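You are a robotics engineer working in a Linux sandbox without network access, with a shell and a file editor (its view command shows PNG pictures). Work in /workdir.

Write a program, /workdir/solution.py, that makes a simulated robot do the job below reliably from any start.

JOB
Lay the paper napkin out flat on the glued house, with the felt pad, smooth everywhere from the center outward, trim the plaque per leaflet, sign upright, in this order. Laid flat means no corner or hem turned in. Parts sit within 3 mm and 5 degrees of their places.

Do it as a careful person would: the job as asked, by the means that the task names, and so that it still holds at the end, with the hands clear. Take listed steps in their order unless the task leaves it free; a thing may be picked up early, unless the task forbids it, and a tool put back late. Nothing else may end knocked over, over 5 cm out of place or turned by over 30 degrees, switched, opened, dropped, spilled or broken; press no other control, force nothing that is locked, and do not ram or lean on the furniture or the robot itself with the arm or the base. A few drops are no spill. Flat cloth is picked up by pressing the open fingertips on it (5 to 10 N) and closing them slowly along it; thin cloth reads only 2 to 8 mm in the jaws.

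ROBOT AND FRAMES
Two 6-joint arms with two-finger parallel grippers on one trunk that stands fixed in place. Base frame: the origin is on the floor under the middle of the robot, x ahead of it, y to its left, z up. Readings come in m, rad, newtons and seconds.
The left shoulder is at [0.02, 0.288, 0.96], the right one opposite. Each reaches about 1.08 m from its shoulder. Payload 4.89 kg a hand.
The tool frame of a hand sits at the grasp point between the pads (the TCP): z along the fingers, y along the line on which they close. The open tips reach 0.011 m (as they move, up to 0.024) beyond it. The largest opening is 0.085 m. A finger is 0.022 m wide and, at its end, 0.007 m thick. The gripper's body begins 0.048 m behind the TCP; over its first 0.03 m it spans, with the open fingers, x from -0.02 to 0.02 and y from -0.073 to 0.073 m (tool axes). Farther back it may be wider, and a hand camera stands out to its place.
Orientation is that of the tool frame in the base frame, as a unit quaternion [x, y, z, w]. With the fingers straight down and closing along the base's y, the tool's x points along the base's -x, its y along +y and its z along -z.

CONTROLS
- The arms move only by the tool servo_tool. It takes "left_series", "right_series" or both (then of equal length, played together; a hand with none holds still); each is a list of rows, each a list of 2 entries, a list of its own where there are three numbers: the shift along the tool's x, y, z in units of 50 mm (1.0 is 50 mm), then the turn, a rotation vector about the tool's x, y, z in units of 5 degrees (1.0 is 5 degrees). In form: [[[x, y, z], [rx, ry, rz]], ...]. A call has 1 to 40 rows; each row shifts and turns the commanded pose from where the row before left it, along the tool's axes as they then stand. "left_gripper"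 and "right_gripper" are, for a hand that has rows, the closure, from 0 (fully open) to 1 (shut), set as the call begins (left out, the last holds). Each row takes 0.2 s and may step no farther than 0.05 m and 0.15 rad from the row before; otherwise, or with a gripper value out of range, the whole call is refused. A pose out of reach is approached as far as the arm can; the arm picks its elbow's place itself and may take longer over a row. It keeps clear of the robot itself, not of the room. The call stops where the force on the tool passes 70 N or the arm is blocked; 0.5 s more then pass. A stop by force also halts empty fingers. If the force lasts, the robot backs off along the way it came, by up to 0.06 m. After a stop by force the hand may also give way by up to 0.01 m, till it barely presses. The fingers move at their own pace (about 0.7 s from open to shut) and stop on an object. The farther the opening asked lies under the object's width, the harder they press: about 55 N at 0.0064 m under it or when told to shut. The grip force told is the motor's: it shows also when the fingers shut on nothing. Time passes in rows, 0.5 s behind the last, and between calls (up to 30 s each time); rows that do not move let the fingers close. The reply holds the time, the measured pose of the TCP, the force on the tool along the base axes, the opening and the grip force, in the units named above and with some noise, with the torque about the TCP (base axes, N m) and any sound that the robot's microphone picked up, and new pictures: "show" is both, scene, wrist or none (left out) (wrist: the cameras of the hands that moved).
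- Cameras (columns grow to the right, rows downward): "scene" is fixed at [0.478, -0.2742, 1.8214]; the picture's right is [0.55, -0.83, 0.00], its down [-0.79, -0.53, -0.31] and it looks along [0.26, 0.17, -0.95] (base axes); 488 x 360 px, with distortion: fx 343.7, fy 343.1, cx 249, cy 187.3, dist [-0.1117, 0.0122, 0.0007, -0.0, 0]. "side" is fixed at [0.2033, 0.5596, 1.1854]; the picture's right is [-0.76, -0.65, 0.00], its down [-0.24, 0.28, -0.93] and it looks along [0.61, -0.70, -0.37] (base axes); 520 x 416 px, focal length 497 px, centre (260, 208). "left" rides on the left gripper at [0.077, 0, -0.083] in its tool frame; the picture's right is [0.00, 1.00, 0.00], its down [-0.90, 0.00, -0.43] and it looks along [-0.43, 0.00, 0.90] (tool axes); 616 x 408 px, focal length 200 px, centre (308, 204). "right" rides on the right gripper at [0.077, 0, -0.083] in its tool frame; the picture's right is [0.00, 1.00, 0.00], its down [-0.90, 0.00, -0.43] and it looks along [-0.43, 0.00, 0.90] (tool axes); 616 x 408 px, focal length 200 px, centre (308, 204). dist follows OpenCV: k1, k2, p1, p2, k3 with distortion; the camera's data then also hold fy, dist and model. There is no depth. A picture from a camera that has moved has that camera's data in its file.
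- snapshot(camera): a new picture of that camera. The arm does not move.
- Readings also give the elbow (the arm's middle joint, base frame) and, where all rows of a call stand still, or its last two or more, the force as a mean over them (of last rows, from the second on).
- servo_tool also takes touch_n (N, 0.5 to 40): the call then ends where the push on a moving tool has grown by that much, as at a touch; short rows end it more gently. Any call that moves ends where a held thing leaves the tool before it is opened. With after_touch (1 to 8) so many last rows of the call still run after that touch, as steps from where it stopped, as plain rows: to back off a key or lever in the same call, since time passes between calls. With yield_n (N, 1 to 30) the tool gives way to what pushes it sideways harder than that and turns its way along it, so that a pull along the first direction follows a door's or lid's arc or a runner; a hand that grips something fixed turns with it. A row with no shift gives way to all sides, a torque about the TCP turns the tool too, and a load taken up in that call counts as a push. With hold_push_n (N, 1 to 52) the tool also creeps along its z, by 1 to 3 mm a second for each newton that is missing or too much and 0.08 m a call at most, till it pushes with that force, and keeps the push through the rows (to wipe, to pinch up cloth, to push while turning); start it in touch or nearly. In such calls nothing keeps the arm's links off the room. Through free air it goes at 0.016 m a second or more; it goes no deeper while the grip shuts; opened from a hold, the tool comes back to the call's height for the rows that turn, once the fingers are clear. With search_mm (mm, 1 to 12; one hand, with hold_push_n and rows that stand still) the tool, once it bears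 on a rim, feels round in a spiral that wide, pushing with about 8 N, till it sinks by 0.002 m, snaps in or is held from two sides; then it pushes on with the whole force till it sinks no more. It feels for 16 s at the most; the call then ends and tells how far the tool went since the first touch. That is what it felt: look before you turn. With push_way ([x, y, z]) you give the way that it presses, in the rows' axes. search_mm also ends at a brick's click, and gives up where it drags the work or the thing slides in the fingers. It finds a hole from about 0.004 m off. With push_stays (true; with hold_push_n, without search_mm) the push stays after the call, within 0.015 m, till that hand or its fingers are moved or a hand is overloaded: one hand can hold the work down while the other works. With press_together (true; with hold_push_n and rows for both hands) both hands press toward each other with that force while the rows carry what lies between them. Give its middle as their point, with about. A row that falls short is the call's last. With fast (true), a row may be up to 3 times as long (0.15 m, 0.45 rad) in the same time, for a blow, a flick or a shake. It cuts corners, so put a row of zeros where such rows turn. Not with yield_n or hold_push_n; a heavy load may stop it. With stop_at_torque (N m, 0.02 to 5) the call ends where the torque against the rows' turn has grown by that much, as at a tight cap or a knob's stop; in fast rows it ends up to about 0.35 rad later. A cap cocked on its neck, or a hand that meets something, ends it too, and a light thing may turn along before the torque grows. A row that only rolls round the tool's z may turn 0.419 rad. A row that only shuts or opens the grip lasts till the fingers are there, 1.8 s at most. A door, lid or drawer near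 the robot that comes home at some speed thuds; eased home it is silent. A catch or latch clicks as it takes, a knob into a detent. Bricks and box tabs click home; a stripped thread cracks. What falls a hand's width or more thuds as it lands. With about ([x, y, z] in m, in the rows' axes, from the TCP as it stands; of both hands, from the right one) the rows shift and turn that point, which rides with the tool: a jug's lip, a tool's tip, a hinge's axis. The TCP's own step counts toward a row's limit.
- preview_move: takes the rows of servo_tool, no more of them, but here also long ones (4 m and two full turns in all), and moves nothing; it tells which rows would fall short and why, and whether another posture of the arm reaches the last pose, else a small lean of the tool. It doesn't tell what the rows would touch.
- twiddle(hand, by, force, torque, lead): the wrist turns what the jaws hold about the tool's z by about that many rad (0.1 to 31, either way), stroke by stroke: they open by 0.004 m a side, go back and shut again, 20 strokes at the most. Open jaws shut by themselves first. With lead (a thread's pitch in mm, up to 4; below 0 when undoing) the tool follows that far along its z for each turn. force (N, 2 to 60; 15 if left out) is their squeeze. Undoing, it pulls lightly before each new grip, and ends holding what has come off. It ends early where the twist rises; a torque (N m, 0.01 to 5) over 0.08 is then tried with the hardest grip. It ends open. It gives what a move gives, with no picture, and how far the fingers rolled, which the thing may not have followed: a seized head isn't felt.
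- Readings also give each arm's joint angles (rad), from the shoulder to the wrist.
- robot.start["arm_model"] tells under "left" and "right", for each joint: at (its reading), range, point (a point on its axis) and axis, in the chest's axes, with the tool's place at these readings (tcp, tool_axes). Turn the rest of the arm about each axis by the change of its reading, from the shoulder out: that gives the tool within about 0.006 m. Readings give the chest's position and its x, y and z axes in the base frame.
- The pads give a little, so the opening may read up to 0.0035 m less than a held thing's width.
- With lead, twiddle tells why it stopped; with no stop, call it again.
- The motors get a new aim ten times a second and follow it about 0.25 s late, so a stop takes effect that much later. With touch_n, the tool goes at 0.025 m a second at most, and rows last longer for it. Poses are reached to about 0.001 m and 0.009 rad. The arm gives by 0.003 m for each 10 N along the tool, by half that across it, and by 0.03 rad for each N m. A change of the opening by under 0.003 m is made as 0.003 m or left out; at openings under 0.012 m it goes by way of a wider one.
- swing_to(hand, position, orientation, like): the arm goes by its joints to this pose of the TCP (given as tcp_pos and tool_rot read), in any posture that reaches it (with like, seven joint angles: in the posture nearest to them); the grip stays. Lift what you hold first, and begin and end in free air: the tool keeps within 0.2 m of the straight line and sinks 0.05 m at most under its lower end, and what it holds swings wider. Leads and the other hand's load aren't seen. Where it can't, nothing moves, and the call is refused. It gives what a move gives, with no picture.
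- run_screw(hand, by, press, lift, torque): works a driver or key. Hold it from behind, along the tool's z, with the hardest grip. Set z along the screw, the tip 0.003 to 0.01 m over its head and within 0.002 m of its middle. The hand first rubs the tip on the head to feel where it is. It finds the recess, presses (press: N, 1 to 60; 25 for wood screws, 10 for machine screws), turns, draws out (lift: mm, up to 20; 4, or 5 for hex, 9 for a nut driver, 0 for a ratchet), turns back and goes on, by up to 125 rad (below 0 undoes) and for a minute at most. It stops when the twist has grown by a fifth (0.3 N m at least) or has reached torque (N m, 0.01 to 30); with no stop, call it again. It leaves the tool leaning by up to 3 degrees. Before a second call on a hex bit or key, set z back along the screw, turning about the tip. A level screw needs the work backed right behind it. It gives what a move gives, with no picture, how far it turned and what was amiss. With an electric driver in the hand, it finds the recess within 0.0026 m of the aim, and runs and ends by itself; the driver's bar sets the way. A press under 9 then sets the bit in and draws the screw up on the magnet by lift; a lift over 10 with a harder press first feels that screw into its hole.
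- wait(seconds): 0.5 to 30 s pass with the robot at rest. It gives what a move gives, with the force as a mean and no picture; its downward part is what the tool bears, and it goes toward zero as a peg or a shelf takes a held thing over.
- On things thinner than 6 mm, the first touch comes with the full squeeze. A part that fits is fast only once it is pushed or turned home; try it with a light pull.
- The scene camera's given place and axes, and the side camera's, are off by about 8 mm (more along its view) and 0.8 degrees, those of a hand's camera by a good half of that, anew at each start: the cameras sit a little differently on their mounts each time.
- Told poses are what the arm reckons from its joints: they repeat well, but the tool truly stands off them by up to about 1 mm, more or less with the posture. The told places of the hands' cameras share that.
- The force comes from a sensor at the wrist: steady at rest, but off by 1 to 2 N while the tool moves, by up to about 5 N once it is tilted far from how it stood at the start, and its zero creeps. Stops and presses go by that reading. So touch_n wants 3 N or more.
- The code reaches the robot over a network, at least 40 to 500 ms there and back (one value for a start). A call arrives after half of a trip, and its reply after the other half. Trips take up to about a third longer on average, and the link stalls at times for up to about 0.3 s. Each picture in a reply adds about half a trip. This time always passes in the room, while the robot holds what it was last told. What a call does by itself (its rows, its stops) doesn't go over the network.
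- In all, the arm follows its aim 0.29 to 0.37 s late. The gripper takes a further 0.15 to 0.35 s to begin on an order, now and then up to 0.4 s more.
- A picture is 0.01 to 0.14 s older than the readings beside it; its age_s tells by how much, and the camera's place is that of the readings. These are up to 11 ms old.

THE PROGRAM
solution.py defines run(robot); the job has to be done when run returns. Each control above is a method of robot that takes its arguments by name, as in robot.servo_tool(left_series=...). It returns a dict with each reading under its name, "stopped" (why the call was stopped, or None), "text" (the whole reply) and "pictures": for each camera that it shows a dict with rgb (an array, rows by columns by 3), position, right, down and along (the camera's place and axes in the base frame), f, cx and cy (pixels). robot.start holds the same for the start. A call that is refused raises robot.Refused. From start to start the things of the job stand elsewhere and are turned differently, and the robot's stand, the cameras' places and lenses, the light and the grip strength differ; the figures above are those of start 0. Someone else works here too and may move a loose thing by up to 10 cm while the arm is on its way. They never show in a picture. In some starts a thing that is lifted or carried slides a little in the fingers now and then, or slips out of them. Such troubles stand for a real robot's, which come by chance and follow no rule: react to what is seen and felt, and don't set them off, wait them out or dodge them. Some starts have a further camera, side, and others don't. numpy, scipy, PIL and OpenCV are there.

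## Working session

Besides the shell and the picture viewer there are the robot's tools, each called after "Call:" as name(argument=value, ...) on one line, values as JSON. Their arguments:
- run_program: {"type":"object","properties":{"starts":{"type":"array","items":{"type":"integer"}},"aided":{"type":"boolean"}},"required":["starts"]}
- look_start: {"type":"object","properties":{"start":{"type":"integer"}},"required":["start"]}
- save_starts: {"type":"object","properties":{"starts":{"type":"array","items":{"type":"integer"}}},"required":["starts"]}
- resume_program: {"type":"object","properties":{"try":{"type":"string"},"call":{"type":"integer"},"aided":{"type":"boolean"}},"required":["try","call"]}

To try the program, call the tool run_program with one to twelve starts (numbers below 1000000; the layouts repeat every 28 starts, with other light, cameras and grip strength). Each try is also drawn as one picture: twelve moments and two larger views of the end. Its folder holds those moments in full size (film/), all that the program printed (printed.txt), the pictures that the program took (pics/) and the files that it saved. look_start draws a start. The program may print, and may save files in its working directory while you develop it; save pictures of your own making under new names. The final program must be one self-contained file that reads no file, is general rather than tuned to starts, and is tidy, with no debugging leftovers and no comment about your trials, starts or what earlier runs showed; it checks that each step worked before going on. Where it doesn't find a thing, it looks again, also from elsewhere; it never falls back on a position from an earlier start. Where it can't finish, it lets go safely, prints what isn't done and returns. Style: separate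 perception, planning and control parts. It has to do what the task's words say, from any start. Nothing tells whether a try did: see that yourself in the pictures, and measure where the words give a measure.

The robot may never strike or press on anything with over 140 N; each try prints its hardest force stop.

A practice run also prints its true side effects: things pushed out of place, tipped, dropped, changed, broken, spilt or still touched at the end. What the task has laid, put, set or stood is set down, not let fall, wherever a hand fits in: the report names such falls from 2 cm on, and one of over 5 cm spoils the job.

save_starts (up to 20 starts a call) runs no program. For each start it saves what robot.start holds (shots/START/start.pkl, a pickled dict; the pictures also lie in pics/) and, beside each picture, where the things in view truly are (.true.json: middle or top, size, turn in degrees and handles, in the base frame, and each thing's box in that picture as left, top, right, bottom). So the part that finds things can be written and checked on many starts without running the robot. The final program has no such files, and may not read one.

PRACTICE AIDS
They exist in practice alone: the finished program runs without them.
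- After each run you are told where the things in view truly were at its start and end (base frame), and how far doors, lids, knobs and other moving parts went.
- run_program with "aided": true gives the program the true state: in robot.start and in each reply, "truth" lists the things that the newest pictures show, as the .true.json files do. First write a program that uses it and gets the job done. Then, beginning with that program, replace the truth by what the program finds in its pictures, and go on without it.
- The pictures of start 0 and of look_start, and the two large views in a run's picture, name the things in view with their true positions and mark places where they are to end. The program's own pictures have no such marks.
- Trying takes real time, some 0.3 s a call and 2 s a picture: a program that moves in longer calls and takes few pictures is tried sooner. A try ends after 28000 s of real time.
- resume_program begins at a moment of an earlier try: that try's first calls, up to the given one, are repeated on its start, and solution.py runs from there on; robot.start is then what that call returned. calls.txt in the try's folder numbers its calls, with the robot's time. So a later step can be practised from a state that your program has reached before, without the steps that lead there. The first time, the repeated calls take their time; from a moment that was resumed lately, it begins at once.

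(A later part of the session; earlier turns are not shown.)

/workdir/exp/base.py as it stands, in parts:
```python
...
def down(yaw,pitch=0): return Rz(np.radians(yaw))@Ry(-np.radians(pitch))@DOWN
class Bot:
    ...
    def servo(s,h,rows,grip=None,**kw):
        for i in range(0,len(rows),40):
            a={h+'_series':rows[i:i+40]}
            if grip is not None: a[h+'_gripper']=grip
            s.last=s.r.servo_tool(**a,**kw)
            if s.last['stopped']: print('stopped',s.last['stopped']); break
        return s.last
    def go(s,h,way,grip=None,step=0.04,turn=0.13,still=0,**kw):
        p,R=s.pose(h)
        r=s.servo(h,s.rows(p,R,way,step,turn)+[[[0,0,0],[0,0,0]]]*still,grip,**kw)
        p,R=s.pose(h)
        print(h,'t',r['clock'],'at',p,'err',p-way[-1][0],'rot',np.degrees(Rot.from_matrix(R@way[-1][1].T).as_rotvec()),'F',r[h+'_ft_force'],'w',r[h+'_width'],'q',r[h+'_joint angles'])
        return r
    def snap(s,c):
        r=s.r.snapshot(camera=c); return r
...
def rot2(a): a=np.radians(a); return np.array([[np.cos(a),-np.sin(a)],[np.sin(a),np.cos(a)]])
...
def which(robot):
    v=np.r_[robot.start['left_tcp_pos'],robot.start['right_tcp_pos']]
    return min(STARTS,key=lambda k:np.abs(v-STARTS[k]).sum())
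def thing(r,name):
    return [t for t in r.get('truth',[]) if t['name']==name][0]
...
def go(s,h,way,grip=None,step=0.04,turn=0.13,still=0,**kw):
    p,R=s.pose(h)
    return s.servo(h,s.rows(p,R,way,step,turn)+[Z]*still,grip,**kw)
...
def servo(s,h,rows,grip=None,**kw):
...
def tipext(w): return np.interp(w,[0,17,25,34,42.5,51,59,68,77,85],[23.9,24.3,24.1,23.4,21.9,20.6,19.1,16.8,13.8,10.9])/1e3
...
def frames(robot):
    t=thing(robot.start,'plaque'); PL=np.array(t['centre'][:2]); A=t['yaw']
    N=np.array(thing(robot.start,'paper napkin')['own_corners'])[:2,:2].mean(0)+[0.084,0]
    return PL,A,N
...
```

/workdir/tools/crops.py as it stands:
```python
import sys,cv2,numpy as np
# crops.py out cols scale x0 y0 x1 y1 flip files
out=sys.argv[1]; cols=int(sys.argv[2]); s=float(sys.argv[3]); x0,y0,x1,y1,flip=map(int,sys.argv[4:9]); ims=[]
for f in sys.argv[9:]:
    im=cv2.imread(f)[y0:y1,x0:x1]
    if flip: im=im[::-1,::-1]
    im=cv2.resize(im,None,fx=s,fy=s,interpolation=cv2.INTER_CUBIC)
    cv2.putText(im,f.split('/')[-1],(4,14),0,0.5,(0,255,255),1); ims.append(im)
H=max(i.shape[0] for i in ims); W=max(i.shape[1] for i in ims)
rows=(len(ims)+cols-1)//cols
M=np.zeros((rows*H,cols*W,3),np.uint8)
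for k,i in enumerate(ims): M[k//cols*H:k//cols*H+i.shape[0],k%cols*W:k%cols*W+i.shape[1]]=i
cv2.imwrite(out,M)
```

```bash
cd /workdir; cat >> exp/base.py <<'EOF'
def brief(r,PL,A,tag=''):
    try: t=thing(r,'paper napkin')
    except IndexError: print(tag,'unseen'); return
    C=np.array(t['own_corners']); Q=(C[:,:2]-PL)@rot2(A)*1e3; q=Q-np.array([(-54,-84),(54,-84),(54,24),(-54,24)])
    c=(np.array(t['centre'][:2])-PL)@rot2(A)*1e3-[0,-16]
    L=[np.linalg.norm(Q[i]-Q[(i+1)%4])-108 for i in range(4)]
    print(tag,'c',np.round(c).astype(int),'rot %.0f'%np.degrees(np.arctan2(*(Q[1]+Q[2]-Q[0]-Q[3])[::-1])),'BRTL',np.round(L).astype(int),'z',np.round(C[:,2]*1e3-778).astype(int),'top',round(t['top_z']*1e3-778),'open',t['lies_open'])
def watcher(b,PL):
    b.go('right',[([PL[0]-0.06,PL[1]-0.22,0.95],down(-90,-30)),([PL[0]-0.015,PL[1]-0.15,0.86],down(-90,-62))],grip=0)
def pick(b,h,N,u=0,v=-8,w=19,yaw=0,lift=0.86):
    x,y=N+rot2(-90)@[u/1e3,v/1e3]; g0=1-w/85
    b.go(h,[([x,y,0.82],down(yaw))],grip=g0)
    b.go(h,[([x,y,0.773],down(yaw))])
    b.go(h,[([x,y,0.75],down(yaw))],step=0.002,touch_n=4)
    b.servo(h,[Z]*5,hold_push_n=7)
    for g in ((1+g0)/2,1): b.servo(h,[Z]*3,grip=float(g),hold_push_n=7)
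    print('w',b.last[h+'_width'])
    b.go(h,[([x,y,lift],down(yaw))],step=0.02)
def spread(b,h,PL,A,u,v,yaw,w0,w1,N=4,dw=5):
    X,Y=PL+rot2(A)@[u/1e3,v/1e3]; R=down(yaw+A+90); z=0.778+tipext(w0)
    b.go(h,[([X,Y,z+0.03],R)],grip=1-w0/85,still=2)
    b.go(h,[([X,Y,z+0.006],R)],step=0.01)
    b.go(h,[([X,Y,z-0.01],R)],step=0.002,touch_n=3)
    b.servo(h,[Z]*3,hold_push_n=N)
    for w in np.linspace(w0,w1,int(np.ceil((w1-w0)/dw))+1)[1:]:
        b.servo(h,[Z]*4,grip=float(1-w/85),hold_push_n=N)
    b.go(h,[([X,Y,z+0.045],R)],step=0.01); brief(b.snap('right'),PL,A,'spread %d %d %d'%(u,v,yaw))
EOF
cat > exp/e24.py <<'EOF'
def run(robot):
    b=Bot(robot); h='left'; k=which(robot); PL,A,N=frames(robot)
    watcher(b,PL)
    v={6:-30,12:15}.get(k,-8); w=19; g0=1-w/85
    pick(b,h,N,v=v)
    X,Y=PL+rot2(A)@[0,v/1e3]; R=down(A+90)
    b.go(h,[([X,Y,0.86],R)],step=0.02); brief(b.snap('right'),PL,A,'over')
    b.go(h,[([X,Y,0.812],R)],step=0.01); brief(b.snap('right'),PL,A,'low')
    if k==5:
        b.go(h,[([X,Y,0.807],R)],step=0.01)
        b.servo(h,[Z]*4,grip=1-30/85)
    else:
        if k==8:
            b.go(h,[([X,Y,0.804],R)],step=0.01)
            b.go(h,[([X+0.008*np.sin(a),Y+0.008*(1-np.cos(a)),0.804],R) for a in np.linspace(0,4*np.pi,17)[1:]]);brief(b.snap('right'),PL,A,'circ')
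        b.go(h,[([X,Y,0.79],R)],step=0.002,touch_n=4);brief(b.snap('right'),PL,A,'down')
        b.servo(h,[Z]*3,hold_push_n=5)
        for g in ((1+g0)/2,g0)+((1-24/85,1-30/85) if k==1 else ()):
            b.servo(h,[Z]*3,grip=g,hold_push_n=5)
    b.go(h,[([X,Y,0.85],R)],step=0.01); brief(b.snap('right'),PL,A,'free')
    if k==4:
        spread(b,h,PL,A,20,-12,-90,24,40)
        spread(b,h,PL,A,40,-15,-90,30,46)
EOF
cat exp/base.py exp/e24.py > solution.py
```

```text
(no output)
```

Call:
run_program(starts=[1,4,5,6,8,12], aided=true)

```text
start 1: the program ran to its end; ended at 37 s after 21 calls; force stops 0; side effects: none; picture: runs/032_start1/film.png
truly, at the start (base frame, m): paper napkin middle [0.732, 0.222, 0.741], its own corners [[0.664, 0.276, 0.74], [0.664, 0.168, 0.74], [0.772, 0.168, 0.74], [0.773, 0.276, 0.741]], 100% lying open; glued house top [0.793, -0.001, 0.778], turned -95.0 degrees; felt pad middle [0.857, 0.266, 0.759], turned -132.0 degrees; plaque middle [0.805, -0.002, 0.759], turned -95.0 degrees; roof slat middle [0.87, -0.259, 0.756], turned 80.0 degrees; roof slat middle [0.719, -0.481, 0.756], turned 167.0 degrees; chimney middle [0.642, -0.357, 0.755], turned -8.0 degrees; flat tree middle [0.774, -0.243, 0.753], turned -72.0 degrees; flat tree middle [0.731, -0.349, 0.753], turned 28.0 degrees; star middle [0.673, -0.212, 0.75], turned -96.0 degrees; snowflake disc middle [0.72, 0.314, 0.75], turned -100.0 degrees; noel sign middle [0.952, -0.396, 0.75], turned 171.0 degrees; gold tree middle [0.677, 0.407, 0.772], turned 180.0 degrees; tiny house middle [0.677, 0.475, 0.773], turned -84.0 degrees
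truly, at the end (base frame, m): paper napkin middle [0.79, 0.003, 0.782], its own corners [[0.727, 0.059, 0.79], [0.726, -0.046, 0.778], [0.82, -0.053, 0.78], [0.835, 0.051, 0.78]], 100% lying open; glued house top [0.793, -0.001, 0.778], turned -95.0 degrees; felt pad middle [0.857, 0.266, 0.759], turned -132.0 degrees; plaque middle [0.805, -0.002, 0.759], turned -95.0 degrees; roof slat middle [0.87, -0.259, 0.756], turned 80.0 degrees; roof slat middle [0.719, -0.481, 0.756], turned 167.0 degrees; chimney middle [0.642, -0.357, 0.755], turned -8.0 degrees; flat tree middle [0.774, -0.243, 0.753], turned -72.0 degrees; flat tree middle [0.731, -0.349, 0.753], turned 28.0 degrees; star middle [0.673, -0.212, 0.75], turned -96.0 degrees; snowflake disc middle [0.72, 0.314, 0.75], turned -100.0 degrees; noel sign middle [0.952, -0.396, 0.75], turned 171.0 degrees; leaflet middle [1.096, -0.116, 0.873], turned -86.0 degrees; gold tree middle [0.677, 0.407, 0.772], turned 180.0 degrees
w 0.0016
over c [0 1] rot 2 BRTL [-41 -20 -31  -1] z [34 15 26 37] top 66 open 0.74
low c [2 1] rot 1 BRTL [ -9 -27 -16   1] z [0 0 2 0] top 22 open 0.91
down c [3 1] rot 1 BRTL [ -4 -29 -14   0] z [2 0 8 3] top 24 open 0.93
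free c [-4  1] rot 1 BRTL [ -3 -14  -3   0] z [12  0  2  2] top 13 open 1.0

start 4: the program ran to its end; ended at 69 s after 39 calls; force stops 0; side effects: none; picture: runs/032_start4/film.png
truly, at the start (base frame, m): paper napkin middle [0.732, 0.222, 0.741], its own corners [[0.664, 0.276, 0.74], [0.664, 0.168, 0.74], [0.772, 0.168, 0.74], [0.773, 0.276, 0.741]], 100% lying open; glued house top [0.797, -0.001, 0.778], turned -91.0 degrees; felt pad middle [0.797, 0.327, 0.759], turned 149.0 degrees; plaque middle [0.809, -0.002, 0.759], turned -91.0 degrees; roof slat middle [0.644, -0.235, 0.756], turned 111.0 degrees; roof slat middle [0.805, -0.454, 0.756], turned -83.0 degrees; chimney middle [0.682, -0.473, 0.755], turned 59.0 degrees; flat tree middle [0.928, -0.213, 0.753], turned -66.0 degrees; flat tree middle [0.891, -0.331, 0.753], turned 125.0 degrees; star middle [0.693, -0.367, 0.75], turned -150.0 degrees; snowflake disc middle [0.664, 0.339, 0.75], turned -132.0 degrees; noel sign middle [0.749, -0.261, 0.75], turned -117.0 degrees
truly, at the end (base frame, m): paper napkin middle [0.784, -0.003, 0.781], its own corners [[0.716, 0.049, 0.776], [0.72, -0.057, 0.779], [0.82, -0.053, 0.779], [0.825, 0.047, 0.778]], 100% lying open; glued house top [0.797, -0.001, 0.778], turned -91.0 degrees; felt pad middle [0.797, 0.327, 0.759], turned 149.0 degrees; plaque middle [0.809, -0.002, 0.759], turned -91.0 degrees; roof slat middle [0.644, -0.235, 0.756], turned 111.0 degrees; roof slat middle [0.805, -0.454, 0.756], turned -83.0 degrees; chimney middle [0.682, -0.473, 0.755], turned 59.0 degrees; flat tree middle [0.928, -0.213, 0.753], turned -66.0 degrees; flat tree middle [0.891, -0.331, 0.753], turned 125.0 degrees; star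 middle [0.693, -0.367, 0.75], turned -150.0 degrees; snowflake disc middle [0.664, 0.339, 0.75], turned -132.0 degrees; noel sign middle [0.749, -0.261, 0.75], turned -117.0 degrees; leaflet middle [1.139, 0.065, 0.873], turned -103.0 degrees
w 0.0017
over c [4 0] rot 2 BRTL [-47 -21 -42   1] z [20 15 25 23] top 66 open 0.68
low c [1 2] rot 1 BRTL [ -7 -27 -16   1] z [0 0 4 0] top 23 open 0.91
down c [2 1] rot 1 BRTL [ -3 -27 -15   0] z [0 1 8 4] top 23 open 0.92
free c [2 1] rot -1 BRTL [ -1 -14  -5   1] z [0 0 4 1] top 19 open 1.0
spread 20 -12 -90 c [ 1 -6] rot 5 BRTL [ -2 -11  -6   0] z [-1  2  5  1] top 11 open 1.0
spread 40 -15 -90 c [ 1 -9] rot 1 BRTL [-2 -8 -8  1] z [-2  1  1  0] top 18 open 1.0

start 5: the program ran to its end; ended at 31 s after 16 calls; force stops 0; side effects: none; picture: runs/032_start5/film.png
truly, at the start (base frame, m): paper napkin middle [0.732, 0.222, 0.741], its own corners [[0.664, 0.276, 0.74], [0.664, 0.168, 0.74], [0.772, 0.168, 0.74], [0.773, 0.276, 0.741]], 100% lying open; glued house top [0.753, 0.012, 0.778], turned -92.0 degrees; felt pad middle [0.85, 0.346, 0.759], turned 143.0 degrees; plaque middle [0.765, 0.012, 0.759], turned -92.0 degrees; roof slat middle [0.633, -0.208, 0.756], turned -87.0 degrees; roof slat middle [0.778, -0.456, 0.756], turned -169.0 degrees; chimney middle [0.709, -0.346, 0.755], turned -44.0 degrees; flat tree middle [0.773, -0.193, 0.753], turned -178.0 degrees; flat tree middle [0.883, -0.365, 0.753], turned 95.0 degrees; star middle [0.885, -0.197, 0.75], turned -171.0 degrees; snowflake disc middle [0.726, 0.334, 0.75], turned 167.0 degrees; noel sign middle [0.692, -0.2, 0.75], turned -87.0 degrees; gold tree middle [0.677, 0.407, 0.772], turned 180.0 degrees; tiny house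 middle [0.677, 0.475, 0.773], turned -84.0 degrees
truly, at the end (base frame, m): paper napkin middle [0.749, 0.007, 0.781], its own corners [[0.684, 0.06, 0.778], [0.688, -0.045, 0.778], [0.777, -0.044, 0.782], [0.793, 0.053, 0.779]], 99% lying open; glued house top [0.753, 0.012, 0.778], turned -92.0 degrees; felt pad middle [0.85, 0.346, 0.759], turned 143.0 degrees; plaque middle [0.765, 0.012, 0.759], turned -92.0 degrees; roof slat middle [0.633, -0.208, 0.756], turned -87.0 degrees; roof slat middle [0.778, -0.456, 0.756], turned -169.0 degrees; chimney middle [0.709, -0.346, 0.755], turned -44.0 degrees; flat tree middle [0.773, -0.193, 0.753], turned -178.0 degrees; flat tree middle [0.883, -0.365, 0.753], turned 95.0 degrees; star middle [0.885, -0.197, 0.75], turned -171.0 degrees; snowflake disc middle [0.726, 0.334, 0.75], turned 167.0 degrees; noel sign middle [0.692, -0.2, 0.75], turned -87.0 degrees; leaflet middle [1.11, -0.057, 0.873], turned -77.0 degrees; gold tree middle [0.677, 0.407, 0.772], turned 180.0 degrees
w 0.0018
over c [5 0] rot 2 BRTL [-38 -20 -35   1] z [21 22 34 23] top 66 open 0.73
low c [3 0] rot 2 BRTL [ -8 -24 -17   1] z [0 0 1 0] top 20 open 0.91
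free c [6 0] rot -1 BRTL [ -3 -19 -10   1] z [0 0 4 1] top 18 open 0.99

start 6: the program ran to its end; ended at 35 s after 19 calls; force stops 0; side effects: none; picture: runs/032_start6/film.png
truly, at the start (base frame, m): paper napkin middle [0.732, 0.222, 0.741], its own corners [[0.664, 0.276, 0.74], [0.664, 0.168, 0.74], [0.772, 0.168, 0.74], [0.773, 0.276, 0.741]], 100% lying open; glued house top [0.78, 0.021, 0.778], turned -91.0 degrees; felt pad middle [0.873, 0.216, 0.759], turned 81.0 degrees; plaque middle [0.792, 0.02, 0.759], turned -91.0 degrees; roof slat middle [0.711, -0.258, 0.756], turned -85.0 degrees; roof slat middle [0.683, -0.412, 0.756], turned -92.0 degrees; chimney middle [0.835, -0.45, 0.755], turned -145.0 degrees; flat tree middle [0.815, -0.188, 0.753], turned 85.0 degrees; flat tree middle [0.627, -0.365, 0.753], turned 178.0 degrees; star middle [0.993, -0.17, 0.75], turned 5.0 degrees; snowflake disc middle [0.816, 0.322, 0.75], turned 162.0 degrees; noel sign middle [0.932, -0.369, 0.75], turned -169.0 degrees; gold tree middle [0.677, 0.407, 0.772], turned 180.0 degrees
truly, at the end (base frame, m): paper napkin middle [0.776, 0.019, 0.782], its own corners [[0.71, 0.069, 0.789], [0.707, -0.023, 0.788], [0.809, -0.035, 0.778], [0.818, 0.069, 0.779]], 100% lying open; glued house top [0.78, 0.021, 0.778], turned -91.0 degrees; felt pad middle [0.873, 0.216, 0.759], turned 81.0 degrees; plaque middle [0.792, 0.02, 0.759], turned -91.0 degrees; roof slat middle [0.711, -0.258, 0.756], turned -85.0 degrees; roof slat middle [0.683, -0.412, 0.756], turned -92.0 degrees; chimney middle [0.835, -0.45, 0.755], turned -145.0 degrees; flat tree middle [0.815, -0.188, 0.753], turned 85.0 degrees; flat tree middle [0.627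, -0.365, 0.753], turned 178.0 degrees; star middle [0.993, -0.17, 0.75], turned 5.0 degrees; snowflake disc middle [0.816, 0.322, 0.75], turned 162.0 degrees; noel sign middle [0.932, -0.369, 0.75], turned -169.0 degrees; leaflet middle [1.101, 0.11, 0.873], turned -98.0 degrees; gold tree middle [0.677, 0.407, 0.772], turned 180.0 degrees
w 0.0014
over c [ 1 -1] rot -2 BRTL [-20 -10 -23  -5] z [59 38 35 45] top 71 open 0.84
low c [1 0] rot -2 BRTL [-18 -12 -16  -2] z [13  0  0  1] top 24 open 0.9
down c [ 1 -1] rot -2 BRTL [-19 -15 -12  -1] z [14  7  0  0] top 21 open 0.92
free c [1 0] rot -3 BRTL [-16  -5  -4   0] z [11 10  0  1] top 14 open 1.0

start 8: the program ran to its end; ended at 44 s after 22 calls; force stops 0; side effects: none; picture: runs/032_start8/film.png
truly, at the start (base frame, m): paper napkin middle [0.732, 0.222, 0.741], its own corners [[0.664, 0.276, 0.74], [0.664, 0.168, 0.74], [0.772, 0.168, 0.74], [0.773, 0.276, 0.741]], 100% lying open; glued house top [0.775, 0.0, 0.778], turned -90.0 degrees; felt pad middle [0.786, 0.362, 0.759], turned -101.0 degrees; plaque middle [0.787, 0.0, 0.759], turned -90.0 degrees; roof slat middle [0.937, -0.246, 0.756], turned 132.0 degrees; roof slat middle [0.867, -0.412, 0.756], turned -168.0 degrees; chimney middle [0.724, -0.301, 0.755], turned -180.0 degrees; flat tree middle [0.774, -0.197, 0.753], turned 175.0 degrees; flat tree middle [0.785, -0.304, 0.753], turned -1.0 degrees; star middle [0.647, -0.288, 0.75], turned -20.0 degrees; snowflake disc middle [0.907, 0.202, 0.75], turned -117.0 degrees; noel sign middle [0.679, -0.18, 0.75], turned -20.0 degrees; gold tree middle [0.677, 0.407, 0.772], turned 180.0 degrees; tiny house middle [0.677, 0.475, 0.773], turned -84.0 degrees
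truly, at the end (base frame, m): paper napkin middle [0.772, -0.002, 0.784], its own corners [[0.702, 0.048, 0.782], [0.711, -0.058, 0.778], [0.805, -0.053, 0.791], [0.81, 0.05, 0.793]], 100% lying open; glued house top [0.775, 0.0, 0.778], turned -90.0 degrees; felt pad middle [0.786, 0.362, 0.759], turned -101.0 degrees; plaque middle [0.787, 0.0, 0.759], turned -90.0 degrees; roof slat middle [0.937, -0.246, 0.756], turned 132.0 degrees; roof slat middle [0.867, -0.412, 0.756], turned -168.0 degrees; chimney middle [0.724, -0.301, 0.755], turned -180.0 degrees; flat tree middle [0.774, -0.197, 0.753], turned 175.0 degrees; flat tree middle [0.785, -0.304, 0.753], turned -1.0 degrees; star middle [0.647, -0.288, 0.75], turned -20.0 degrees; snowflake disc middle [0.907, 0.202, 0.75], turned -117.0 degrees; noel sign middle [0.679, -0.18, 0.75], turned -20.0 degrees; leaflet middle [1.093, 0.061, 0.873], turned -96.0 degrees; gold tree middle [0.677, 0.407, 0.772], turned 180.0 degrees
w 0.0016
over c [1 0] rot 1 BRTL [-31 -19 -30   0] z [36 20 31 35] top 67 open 0.82
low c [2 2] rot 2 BRTL [ -8 -23 -17   0] z [0 0 6 0] top 22 open 0.9
circ c [2 1] rot 1 BRTL [ -4 -25 -15   1] z [1 0 7 2] top 22 open 0.95
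down c [2 1] rot 1 BRTL [ -5 -24 -15   1] z [1 0 8 2] top 23 open 0.92
free c [2 1] rot 1 BRTL [ -2 -14  -5   0] z [ 4  0 13 15] top 21 open 1.0

start 12: the program ran to its end; ended at 38 s after 19 calls; force stops 0; side effects: none; picture: runs/032_start12/film.png
truly, at the start (base frame, m): paper napkin middle [0.732, 0.222, 0.741], its own corners [[0.664, 0.276, 0.74], [0.664, 0.168, 0.74], [0.772, 0.168, 0.74], [0.773, 0.276, 0.741]], 100% lying open; glued house top [0.784, 0.006, 0.778], turned -94.0 degrees; felt pad middle [0.86, 0.344, 0.759], turned -152.0 degrees; plaque middle [0.796, 0.005, 0.759], turned -94.0 degrees; roof slat middle [0.81, -0.454, 0.756], turned 177.0 degrees; roof slat middle [0.698, -0.431, 0.756], turned 95.0 degrees; chimney middle [0.915, -0.203, 0.755], turned -41.0 degrees; flat tree middle [0.936, -0.328, 0.753], turned -157.0 degrees; flat tree middle [0.789, -0.246, 0.753], turned -139.0 degrees; star middle [0.613, -0.229, 0.75], turned 132.0 degrees; snowflake disc middle [0.738, 0.309, 0.75], turned 162.0 degrees; noel sign middle [0.705, -0.218, 0.75], turned 101.0 degrees; gold tree middle [0.677, 0.407, 0.772], turned 180.0 degrees; tiny house middle [0.677, 0.475, 0.773], turned -84.0 degrees
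truly, at the end (base frame, m): paper napkin middle [0.782, 0.005, 0.78], its own corners [[0.717, 0.062, 0.778], [0.714, -0.046, 0.778], [0.814, -0.047, 0.79], [0.826, 0.053, 0.779]], 100% lying open; glued house top [0.784, 0.006, 0.778], turned -94.0 degrees; felt pad middle [0.86, 0.344, 0.759], turned -152.0 degrees; plaque middle [0.796, 0.005, 0.759], turned -94.0 degrees; roof slat middle [0.81, -0.454, 0.756], turned 177.0 degrees; roof slat middle [0.698, -0.431, 0.756], turned 95.0 degrees; chimney middle [0.915, -0.203, 0.755], turned -41.0 degrees; flat tree middle [0.936, -0.328, 0.753], turned -157.0 degrees; flat tree middle [0.789, -0.246, 0.753], turned -139.0 degrees; star middle [0.613, -0.229, 0.75], turned 132.0 degrees; snowflake disc middle [0.738, 0.309, 0.75], turned 162.0 degrees; noel sign middle [0.705, -0.218, 0.75], turned 101.0 degrees; leaflet middle [1.114, 0.114, 0.873], turned -99.0 degrees; gold tree middle [0.677, 0.407, 0.772], turned 180.0 degrees
w 0.0016
over c [2 3] rot 7 BRTL [-27 -17 -36   0] z [38 12 28 33] top 65 open 0.73
low c [5 3] rot 6 BRTL [ -3 -17 -22   1] z [ 0 -4 11  0] top 22 open 0.93
down c [4 2] rot 5 BRTL [  0 -16 -25   0] z [ 5  4 18  1] top 26 open 0.9
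free c [1 2] rot -0 BRTL [ 0 -8 -7  1] z [ 0  0 12  1] top 18 open 1.0
```

```bash
cd /workdir; ls runs/032_start8/pics/*right.png runs/032_start1/pics/*right.png runs/032_start12/pics/*right.png| tr '\n' ' '; python3 tools/crops.py v/a.png 3 1.4 130 60 490 330 1 $(ls runs/032_start1/pics/*right.png | tail -4) $(ls runs/032_start12/pics/*right.png | tail -1) $(ls runs/032_start6/pics/*right.png | tail -1)
```

```text
runs/032_start1/pics/000_right.png runs/032_start1/pics/013_right.png runs/032_start1/pics/015_right.png runs/032_start1/pics/017_right.png runs/032_start1/pics/026_right.png runs/032_start12/pics/000_right.png runs/032_start12/pics/014_right.png runs/032_start12/pics/016_right.png runs/032_start12/pics/018_right.png runs/032_start12/pics/025_right.png runs/032_start8/pics/000_right.png runs/032_start8/pics/014_right.png runs/032_start8/pics/016_right.png runs/032_start8/pics/020_right.png runs/032_start8/pics/022_right.png runs/032_start8/pics/028_right.png 
```

View /workdir/v/a.png

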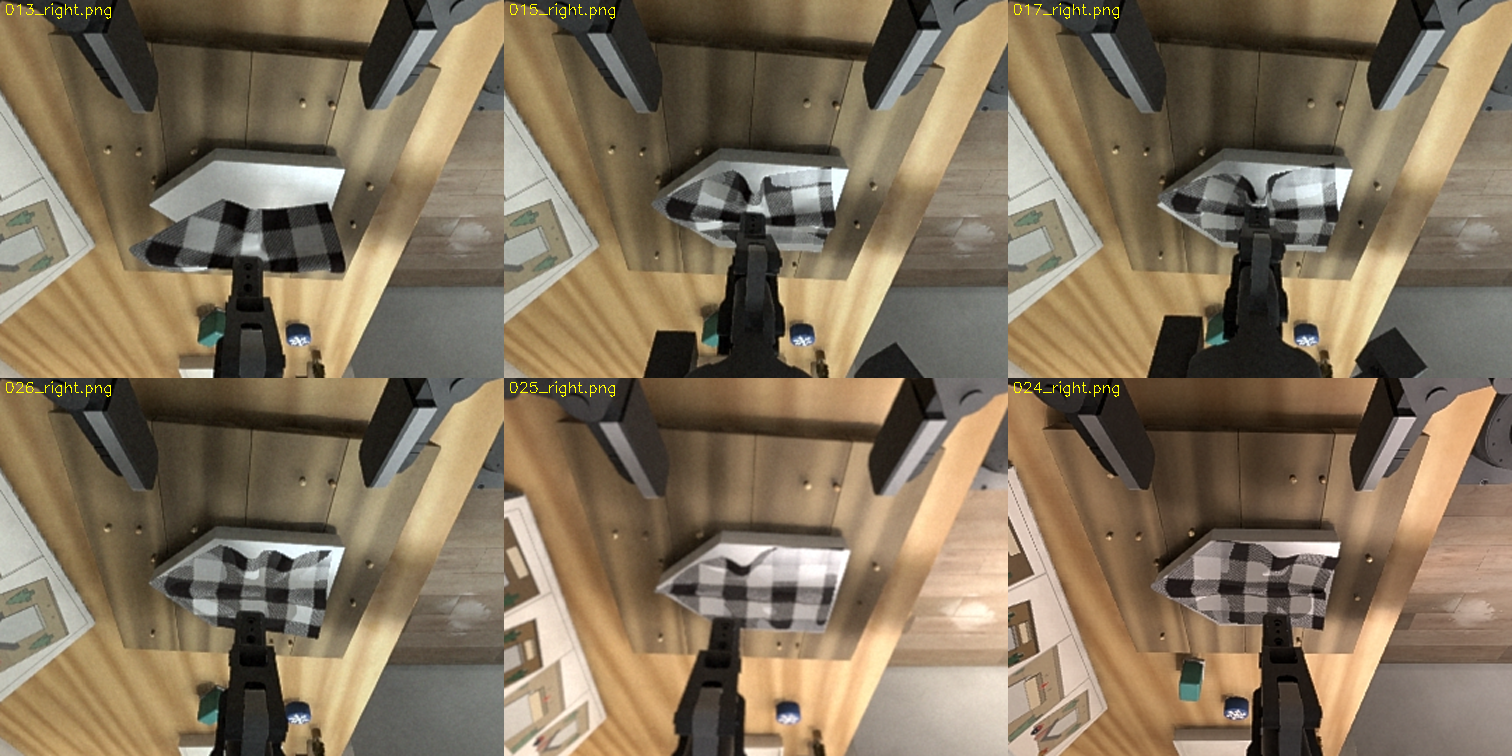

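```bash
cd /workdir; python3 tools/crops.py v/a.png 2 4 210 110 400 240 1 runs/032_start1/pics/013_right.png runs/032_start1/pics/017_right.png runs/032_start1/pics/026_right.png runs/032_start8/pics/028_right.png
```

```text
(no output)
```

View /workdir/v/a.png

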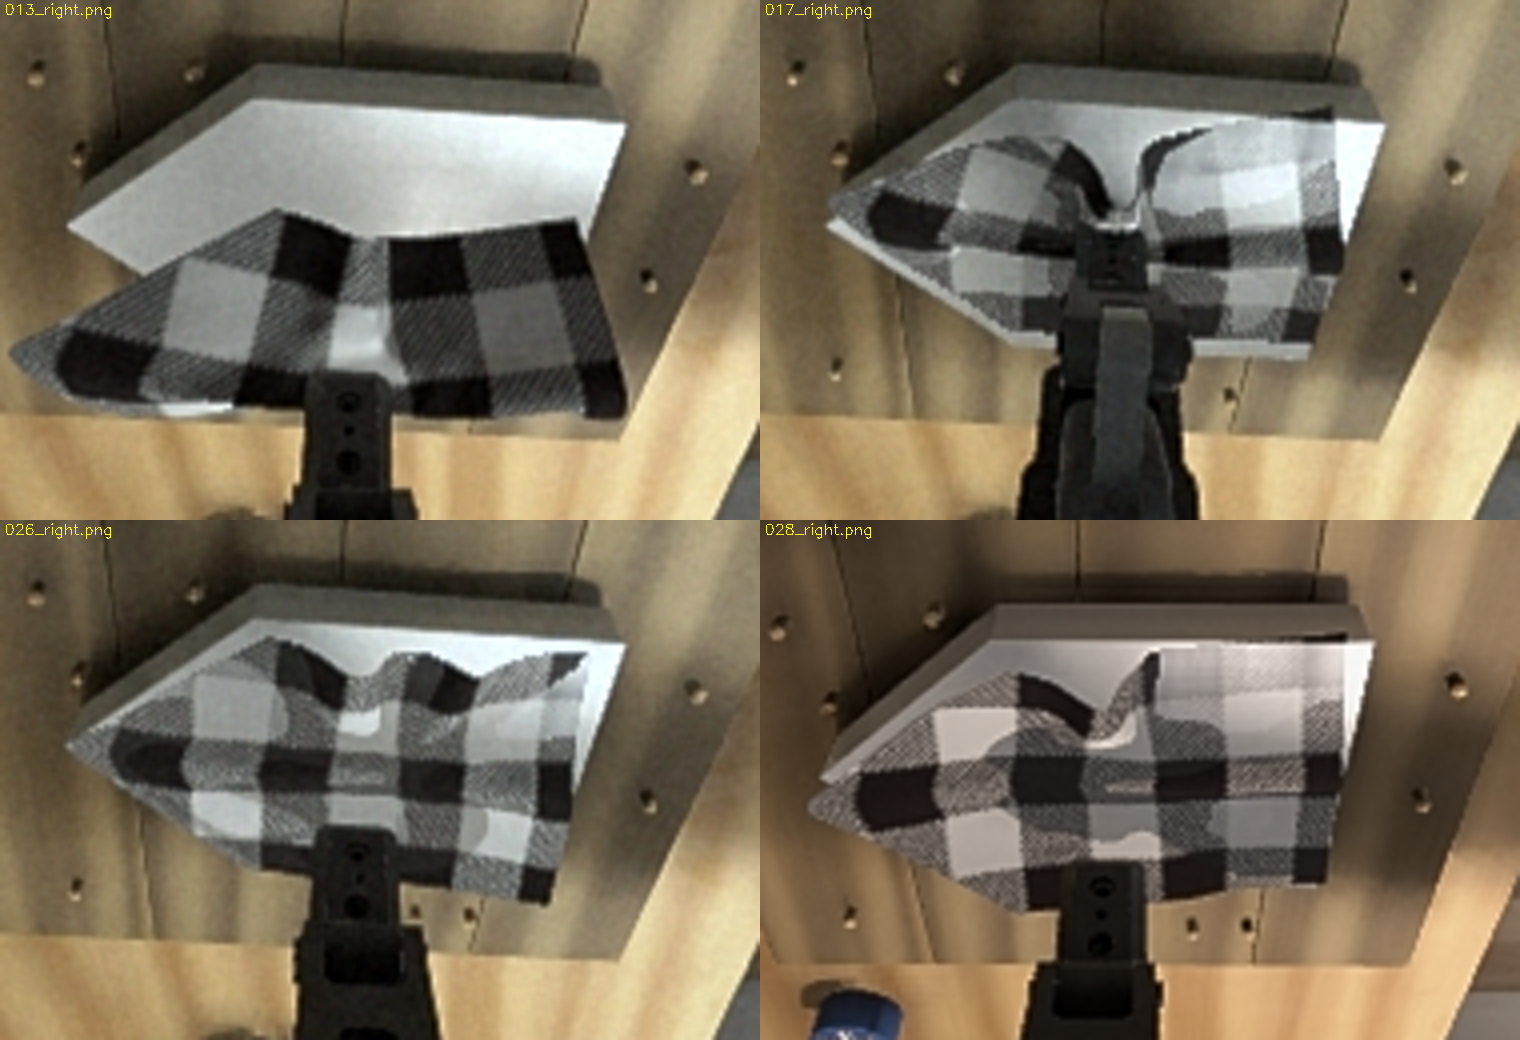

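```bash
cd /workdir; grep -l "011\|def run" exp/e6.py exp/e7.py exp/e8.py >/dev/null; for f in exp/e5.py exp/e6.py exp/e7.py; do echo "== $f"; head -12 $f | cut -c1-220; done; for r in runs/011_* runs/012_*; do echo $r; grep -E "^(over|free|w )" $r/printed.txt | cut -c1-120 | head -4; done
```

```text
== exp/e5.py
def run(robot):
    b=Bot(robot); h='right'
    b.go('left',[([0.55,0.35,1.0],down(0))])
    PL=np.array([0.8213,-0.0774]); A=-92.1
    def pick(xy,yaw,g=0.5):
        b.go(h,[([*xy,0.85],down(yaw))],grip=g)
        b.go(h,[([*xy,0.774],down(yaw))],step=0.02,still=2,show='wrist')
        b.servo(h,[Z]*4,grip=1); st(b,h,'grip')
        b.go(h,[([*xy,0.84],down(yaw))],step=0.02,show='wrist')
    def probe(xy,yaw,offs):
        for o in offs:
            q=xy+rot2(A)@np.array(o)/1e3
== exp/e6.py
def run(robot):
    b=Bot(robot); h='left'
    PL=np.array([0.8213,-0.0774]); A=-92.1
    b.go('right',[([0.80,-0.26,0.89],down(85,45))])
    xy=[0.817,0.26]; yaw=-38
    b.go(h,[([0.78,0,0.88],down(0)),([*xy,0.86],down(yaw))],grip=0.3,show='wrist')
    b.go(h,[([*xy,0.782],down(yaw))],step=0.02,still=2,show='wrist')
    b.servo(h,[Z]*4,grip=1); st(b,h,'grip')
    b.go(h,[([*xy,0.84],down(yaw))],step=0.02,show='wrist')
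    R=down(yaw)@Ry(0)
    c=PL+rot2(A)@np.array([0,-0.013])
    b.go(h,[([*c,0.84],R)]); tr(b.snap('right'))
== exp/e7.py
def run(robot):
    b=Bot(robot); h='left'
    PL=np.array([0.8213,-0.0774]); A=-92.1
    R=down(-38)
    c=PL+rot2(A)@np.array([0,-0.013])
    for N,d in ((2,(-1,0)),(5,(1,0)),(10,(-1,0)),(20,(1,0)),(5,(0,-1))):
        quiet(b,h,[([*c,0.828],R)])
        quiet(b,h,[([*c,0.81],R)],step=0.002,touch_n=3); st(b,h,'touch')
        b.servo(h,[Z]*10,hold_push_n=N);st(b,h,'push %d'%N); tr(b.snap('right'))
        for k in (1,2):
            e=c+rot2(A)@np.array(d)*0.006*k
            p,_=b.pose(h)
runs/011_start12
over c [ -1 -22] corners [[49, -3], [-39, -5], [-37, -74], [22, -22]] z [86 91 57 68] top 132 open 0.46
free c [  4 -16] corners [[31, -8], [-11, -3], [6, -37], [13, -15]] z [-3 10  0  0] top 23 open 0.86
runs/011_start3
over c [ 8 -3] corners [[26, -3], [-15, -2], [-1, -16], [26, -8]] z [36 50 45 24] top 84 open 0.75
free c [2 0] corners [[14, -2], [-8, 3], [-3, -6], [5, -4]] z [ 7 16  1 12] top 37 open 0.93
runs/011_start4
over c [-221  -66] corners [[-214, -66], [-226, -63], [-224, -74], [-215, -65]] z [-38 -29 -34 -37] top -12 open 0.95
free c [-221  -66] corners [[-214, -66], [-226, -63], [-224, -74], [-215, -65]] z [-38 -29 -34 -37] top -12 open 0.95
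runs/011_start5
over c [3 1] corners [[5, 12], [-2, 36], [0, -9], [13, -24]] z [48 18 68 28] top 82 open 0.68
free c [0 2] corners [[-5, 15], [-6, 4], [1, -6], [5, 0]] z [14  0  6  6] top 22 open 0.98
runs/011_start6
over c [-201  -49] corners [[-206, -31], [-209, -46], [-202, -64], [-196, -53]] z [-28 -38 -19 -29] top -11 open 0.91
free c [-201  -49] corners [[-206, -31], [-209, -46], [-202, -64], [-196, -53]] z [-28 -38 -19 -29] top -11 open 0.91
runs/011_start8
over c [ 2 20] corners [[10, 25], [-5, 67], [-12, 5], [10, -3]] z [ 72  39 120 128] top 138 open 0.6
free c [4 7] corners [[11, 4], [10, 17], [-13, 1], [7, 1]] z [ 3  0 23 13] top 23 open 0.96
runs/012_start1
runs/012_start3
runs/012_start4
runs/012_start5
runs/012_start6
runs/012_start8
```

```bash
cd /workdir; cat > exp/e25.py <<'EOF'
V={1:dict(v=-16),3:dict(v=0),4:dict(v=-24),5:dict(w=27),6:dict(wc=5),8:dict(u=4),12:dict(u=-4),29:dict(v=-45),31:dict(v=-72),32:dict(v=55),33:dict(N=2.5),34:dict(n=6)}
def pick2(b,h,N0,u=0,v=-8,w=19,wc=0,N=7,n=2,yaw=0):
    x,y=N0+rot2(-90)@[u/1e3,v/1e3]; g0=1-w/85
    b.go(h,[([x,y,0.82],down(yaw))],grip=g0)
    b.go(h,[([x,y,0.773],down(yaw))])
    b.go(h,[([x,y,0.75],down(yaw))],step=0.002,touch_n=3)
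    b.servo(h,[Z]*8,hold_push_n=N)
    for g in np.linspace(g0,1-wc/85,n+1)[1:]: b.servo(h,[Z]*3,grip=float(g),hold_push_n=N)
    b.go(h,[([x,y,0.88],down(yaw))],step=0.02)
    return u,v,g0
def run(robot):
    b=Bot(robot); h='left'; k=which(robot); PL,A,N=frames(robot)
    watcher(b,PL)
    u,v,g0=pick2(b,h,N,**V[k]); print(V[k],b.last[h+'_width'])
    X,Y=PL+rot2(A)@[u/1e3,v/1e3]; R=down(A+90)
    b.go(h,[([X,Y,0.88],R)],step=0.02); brief(b.snap('right'),PL,A,'over')
    b.go(h,[([X,Y,0.812],R)],step=0.01)
    b.go(h,[([X,Y,0.79],R)],step=0.002,touch_n=4)
    b.servo(h,[Z]*3,hold_push_n=5)
    for g in ((1+g0)/2,g0): b.servo(h,[Z]*3,grip=g,hold_push_n=5)
    b.go(h,[([X,Y,0.85],R)],step=0.01); brief(b.snap('right'),PL,A,'free')
    if abs(v+8)<20: spread(b,h,PL,A,10,v,-90,36,52,N=8,dw=4)
EOF
cat exp/base.py exp/e25.py > solution.py
```

```text
(no output)
```

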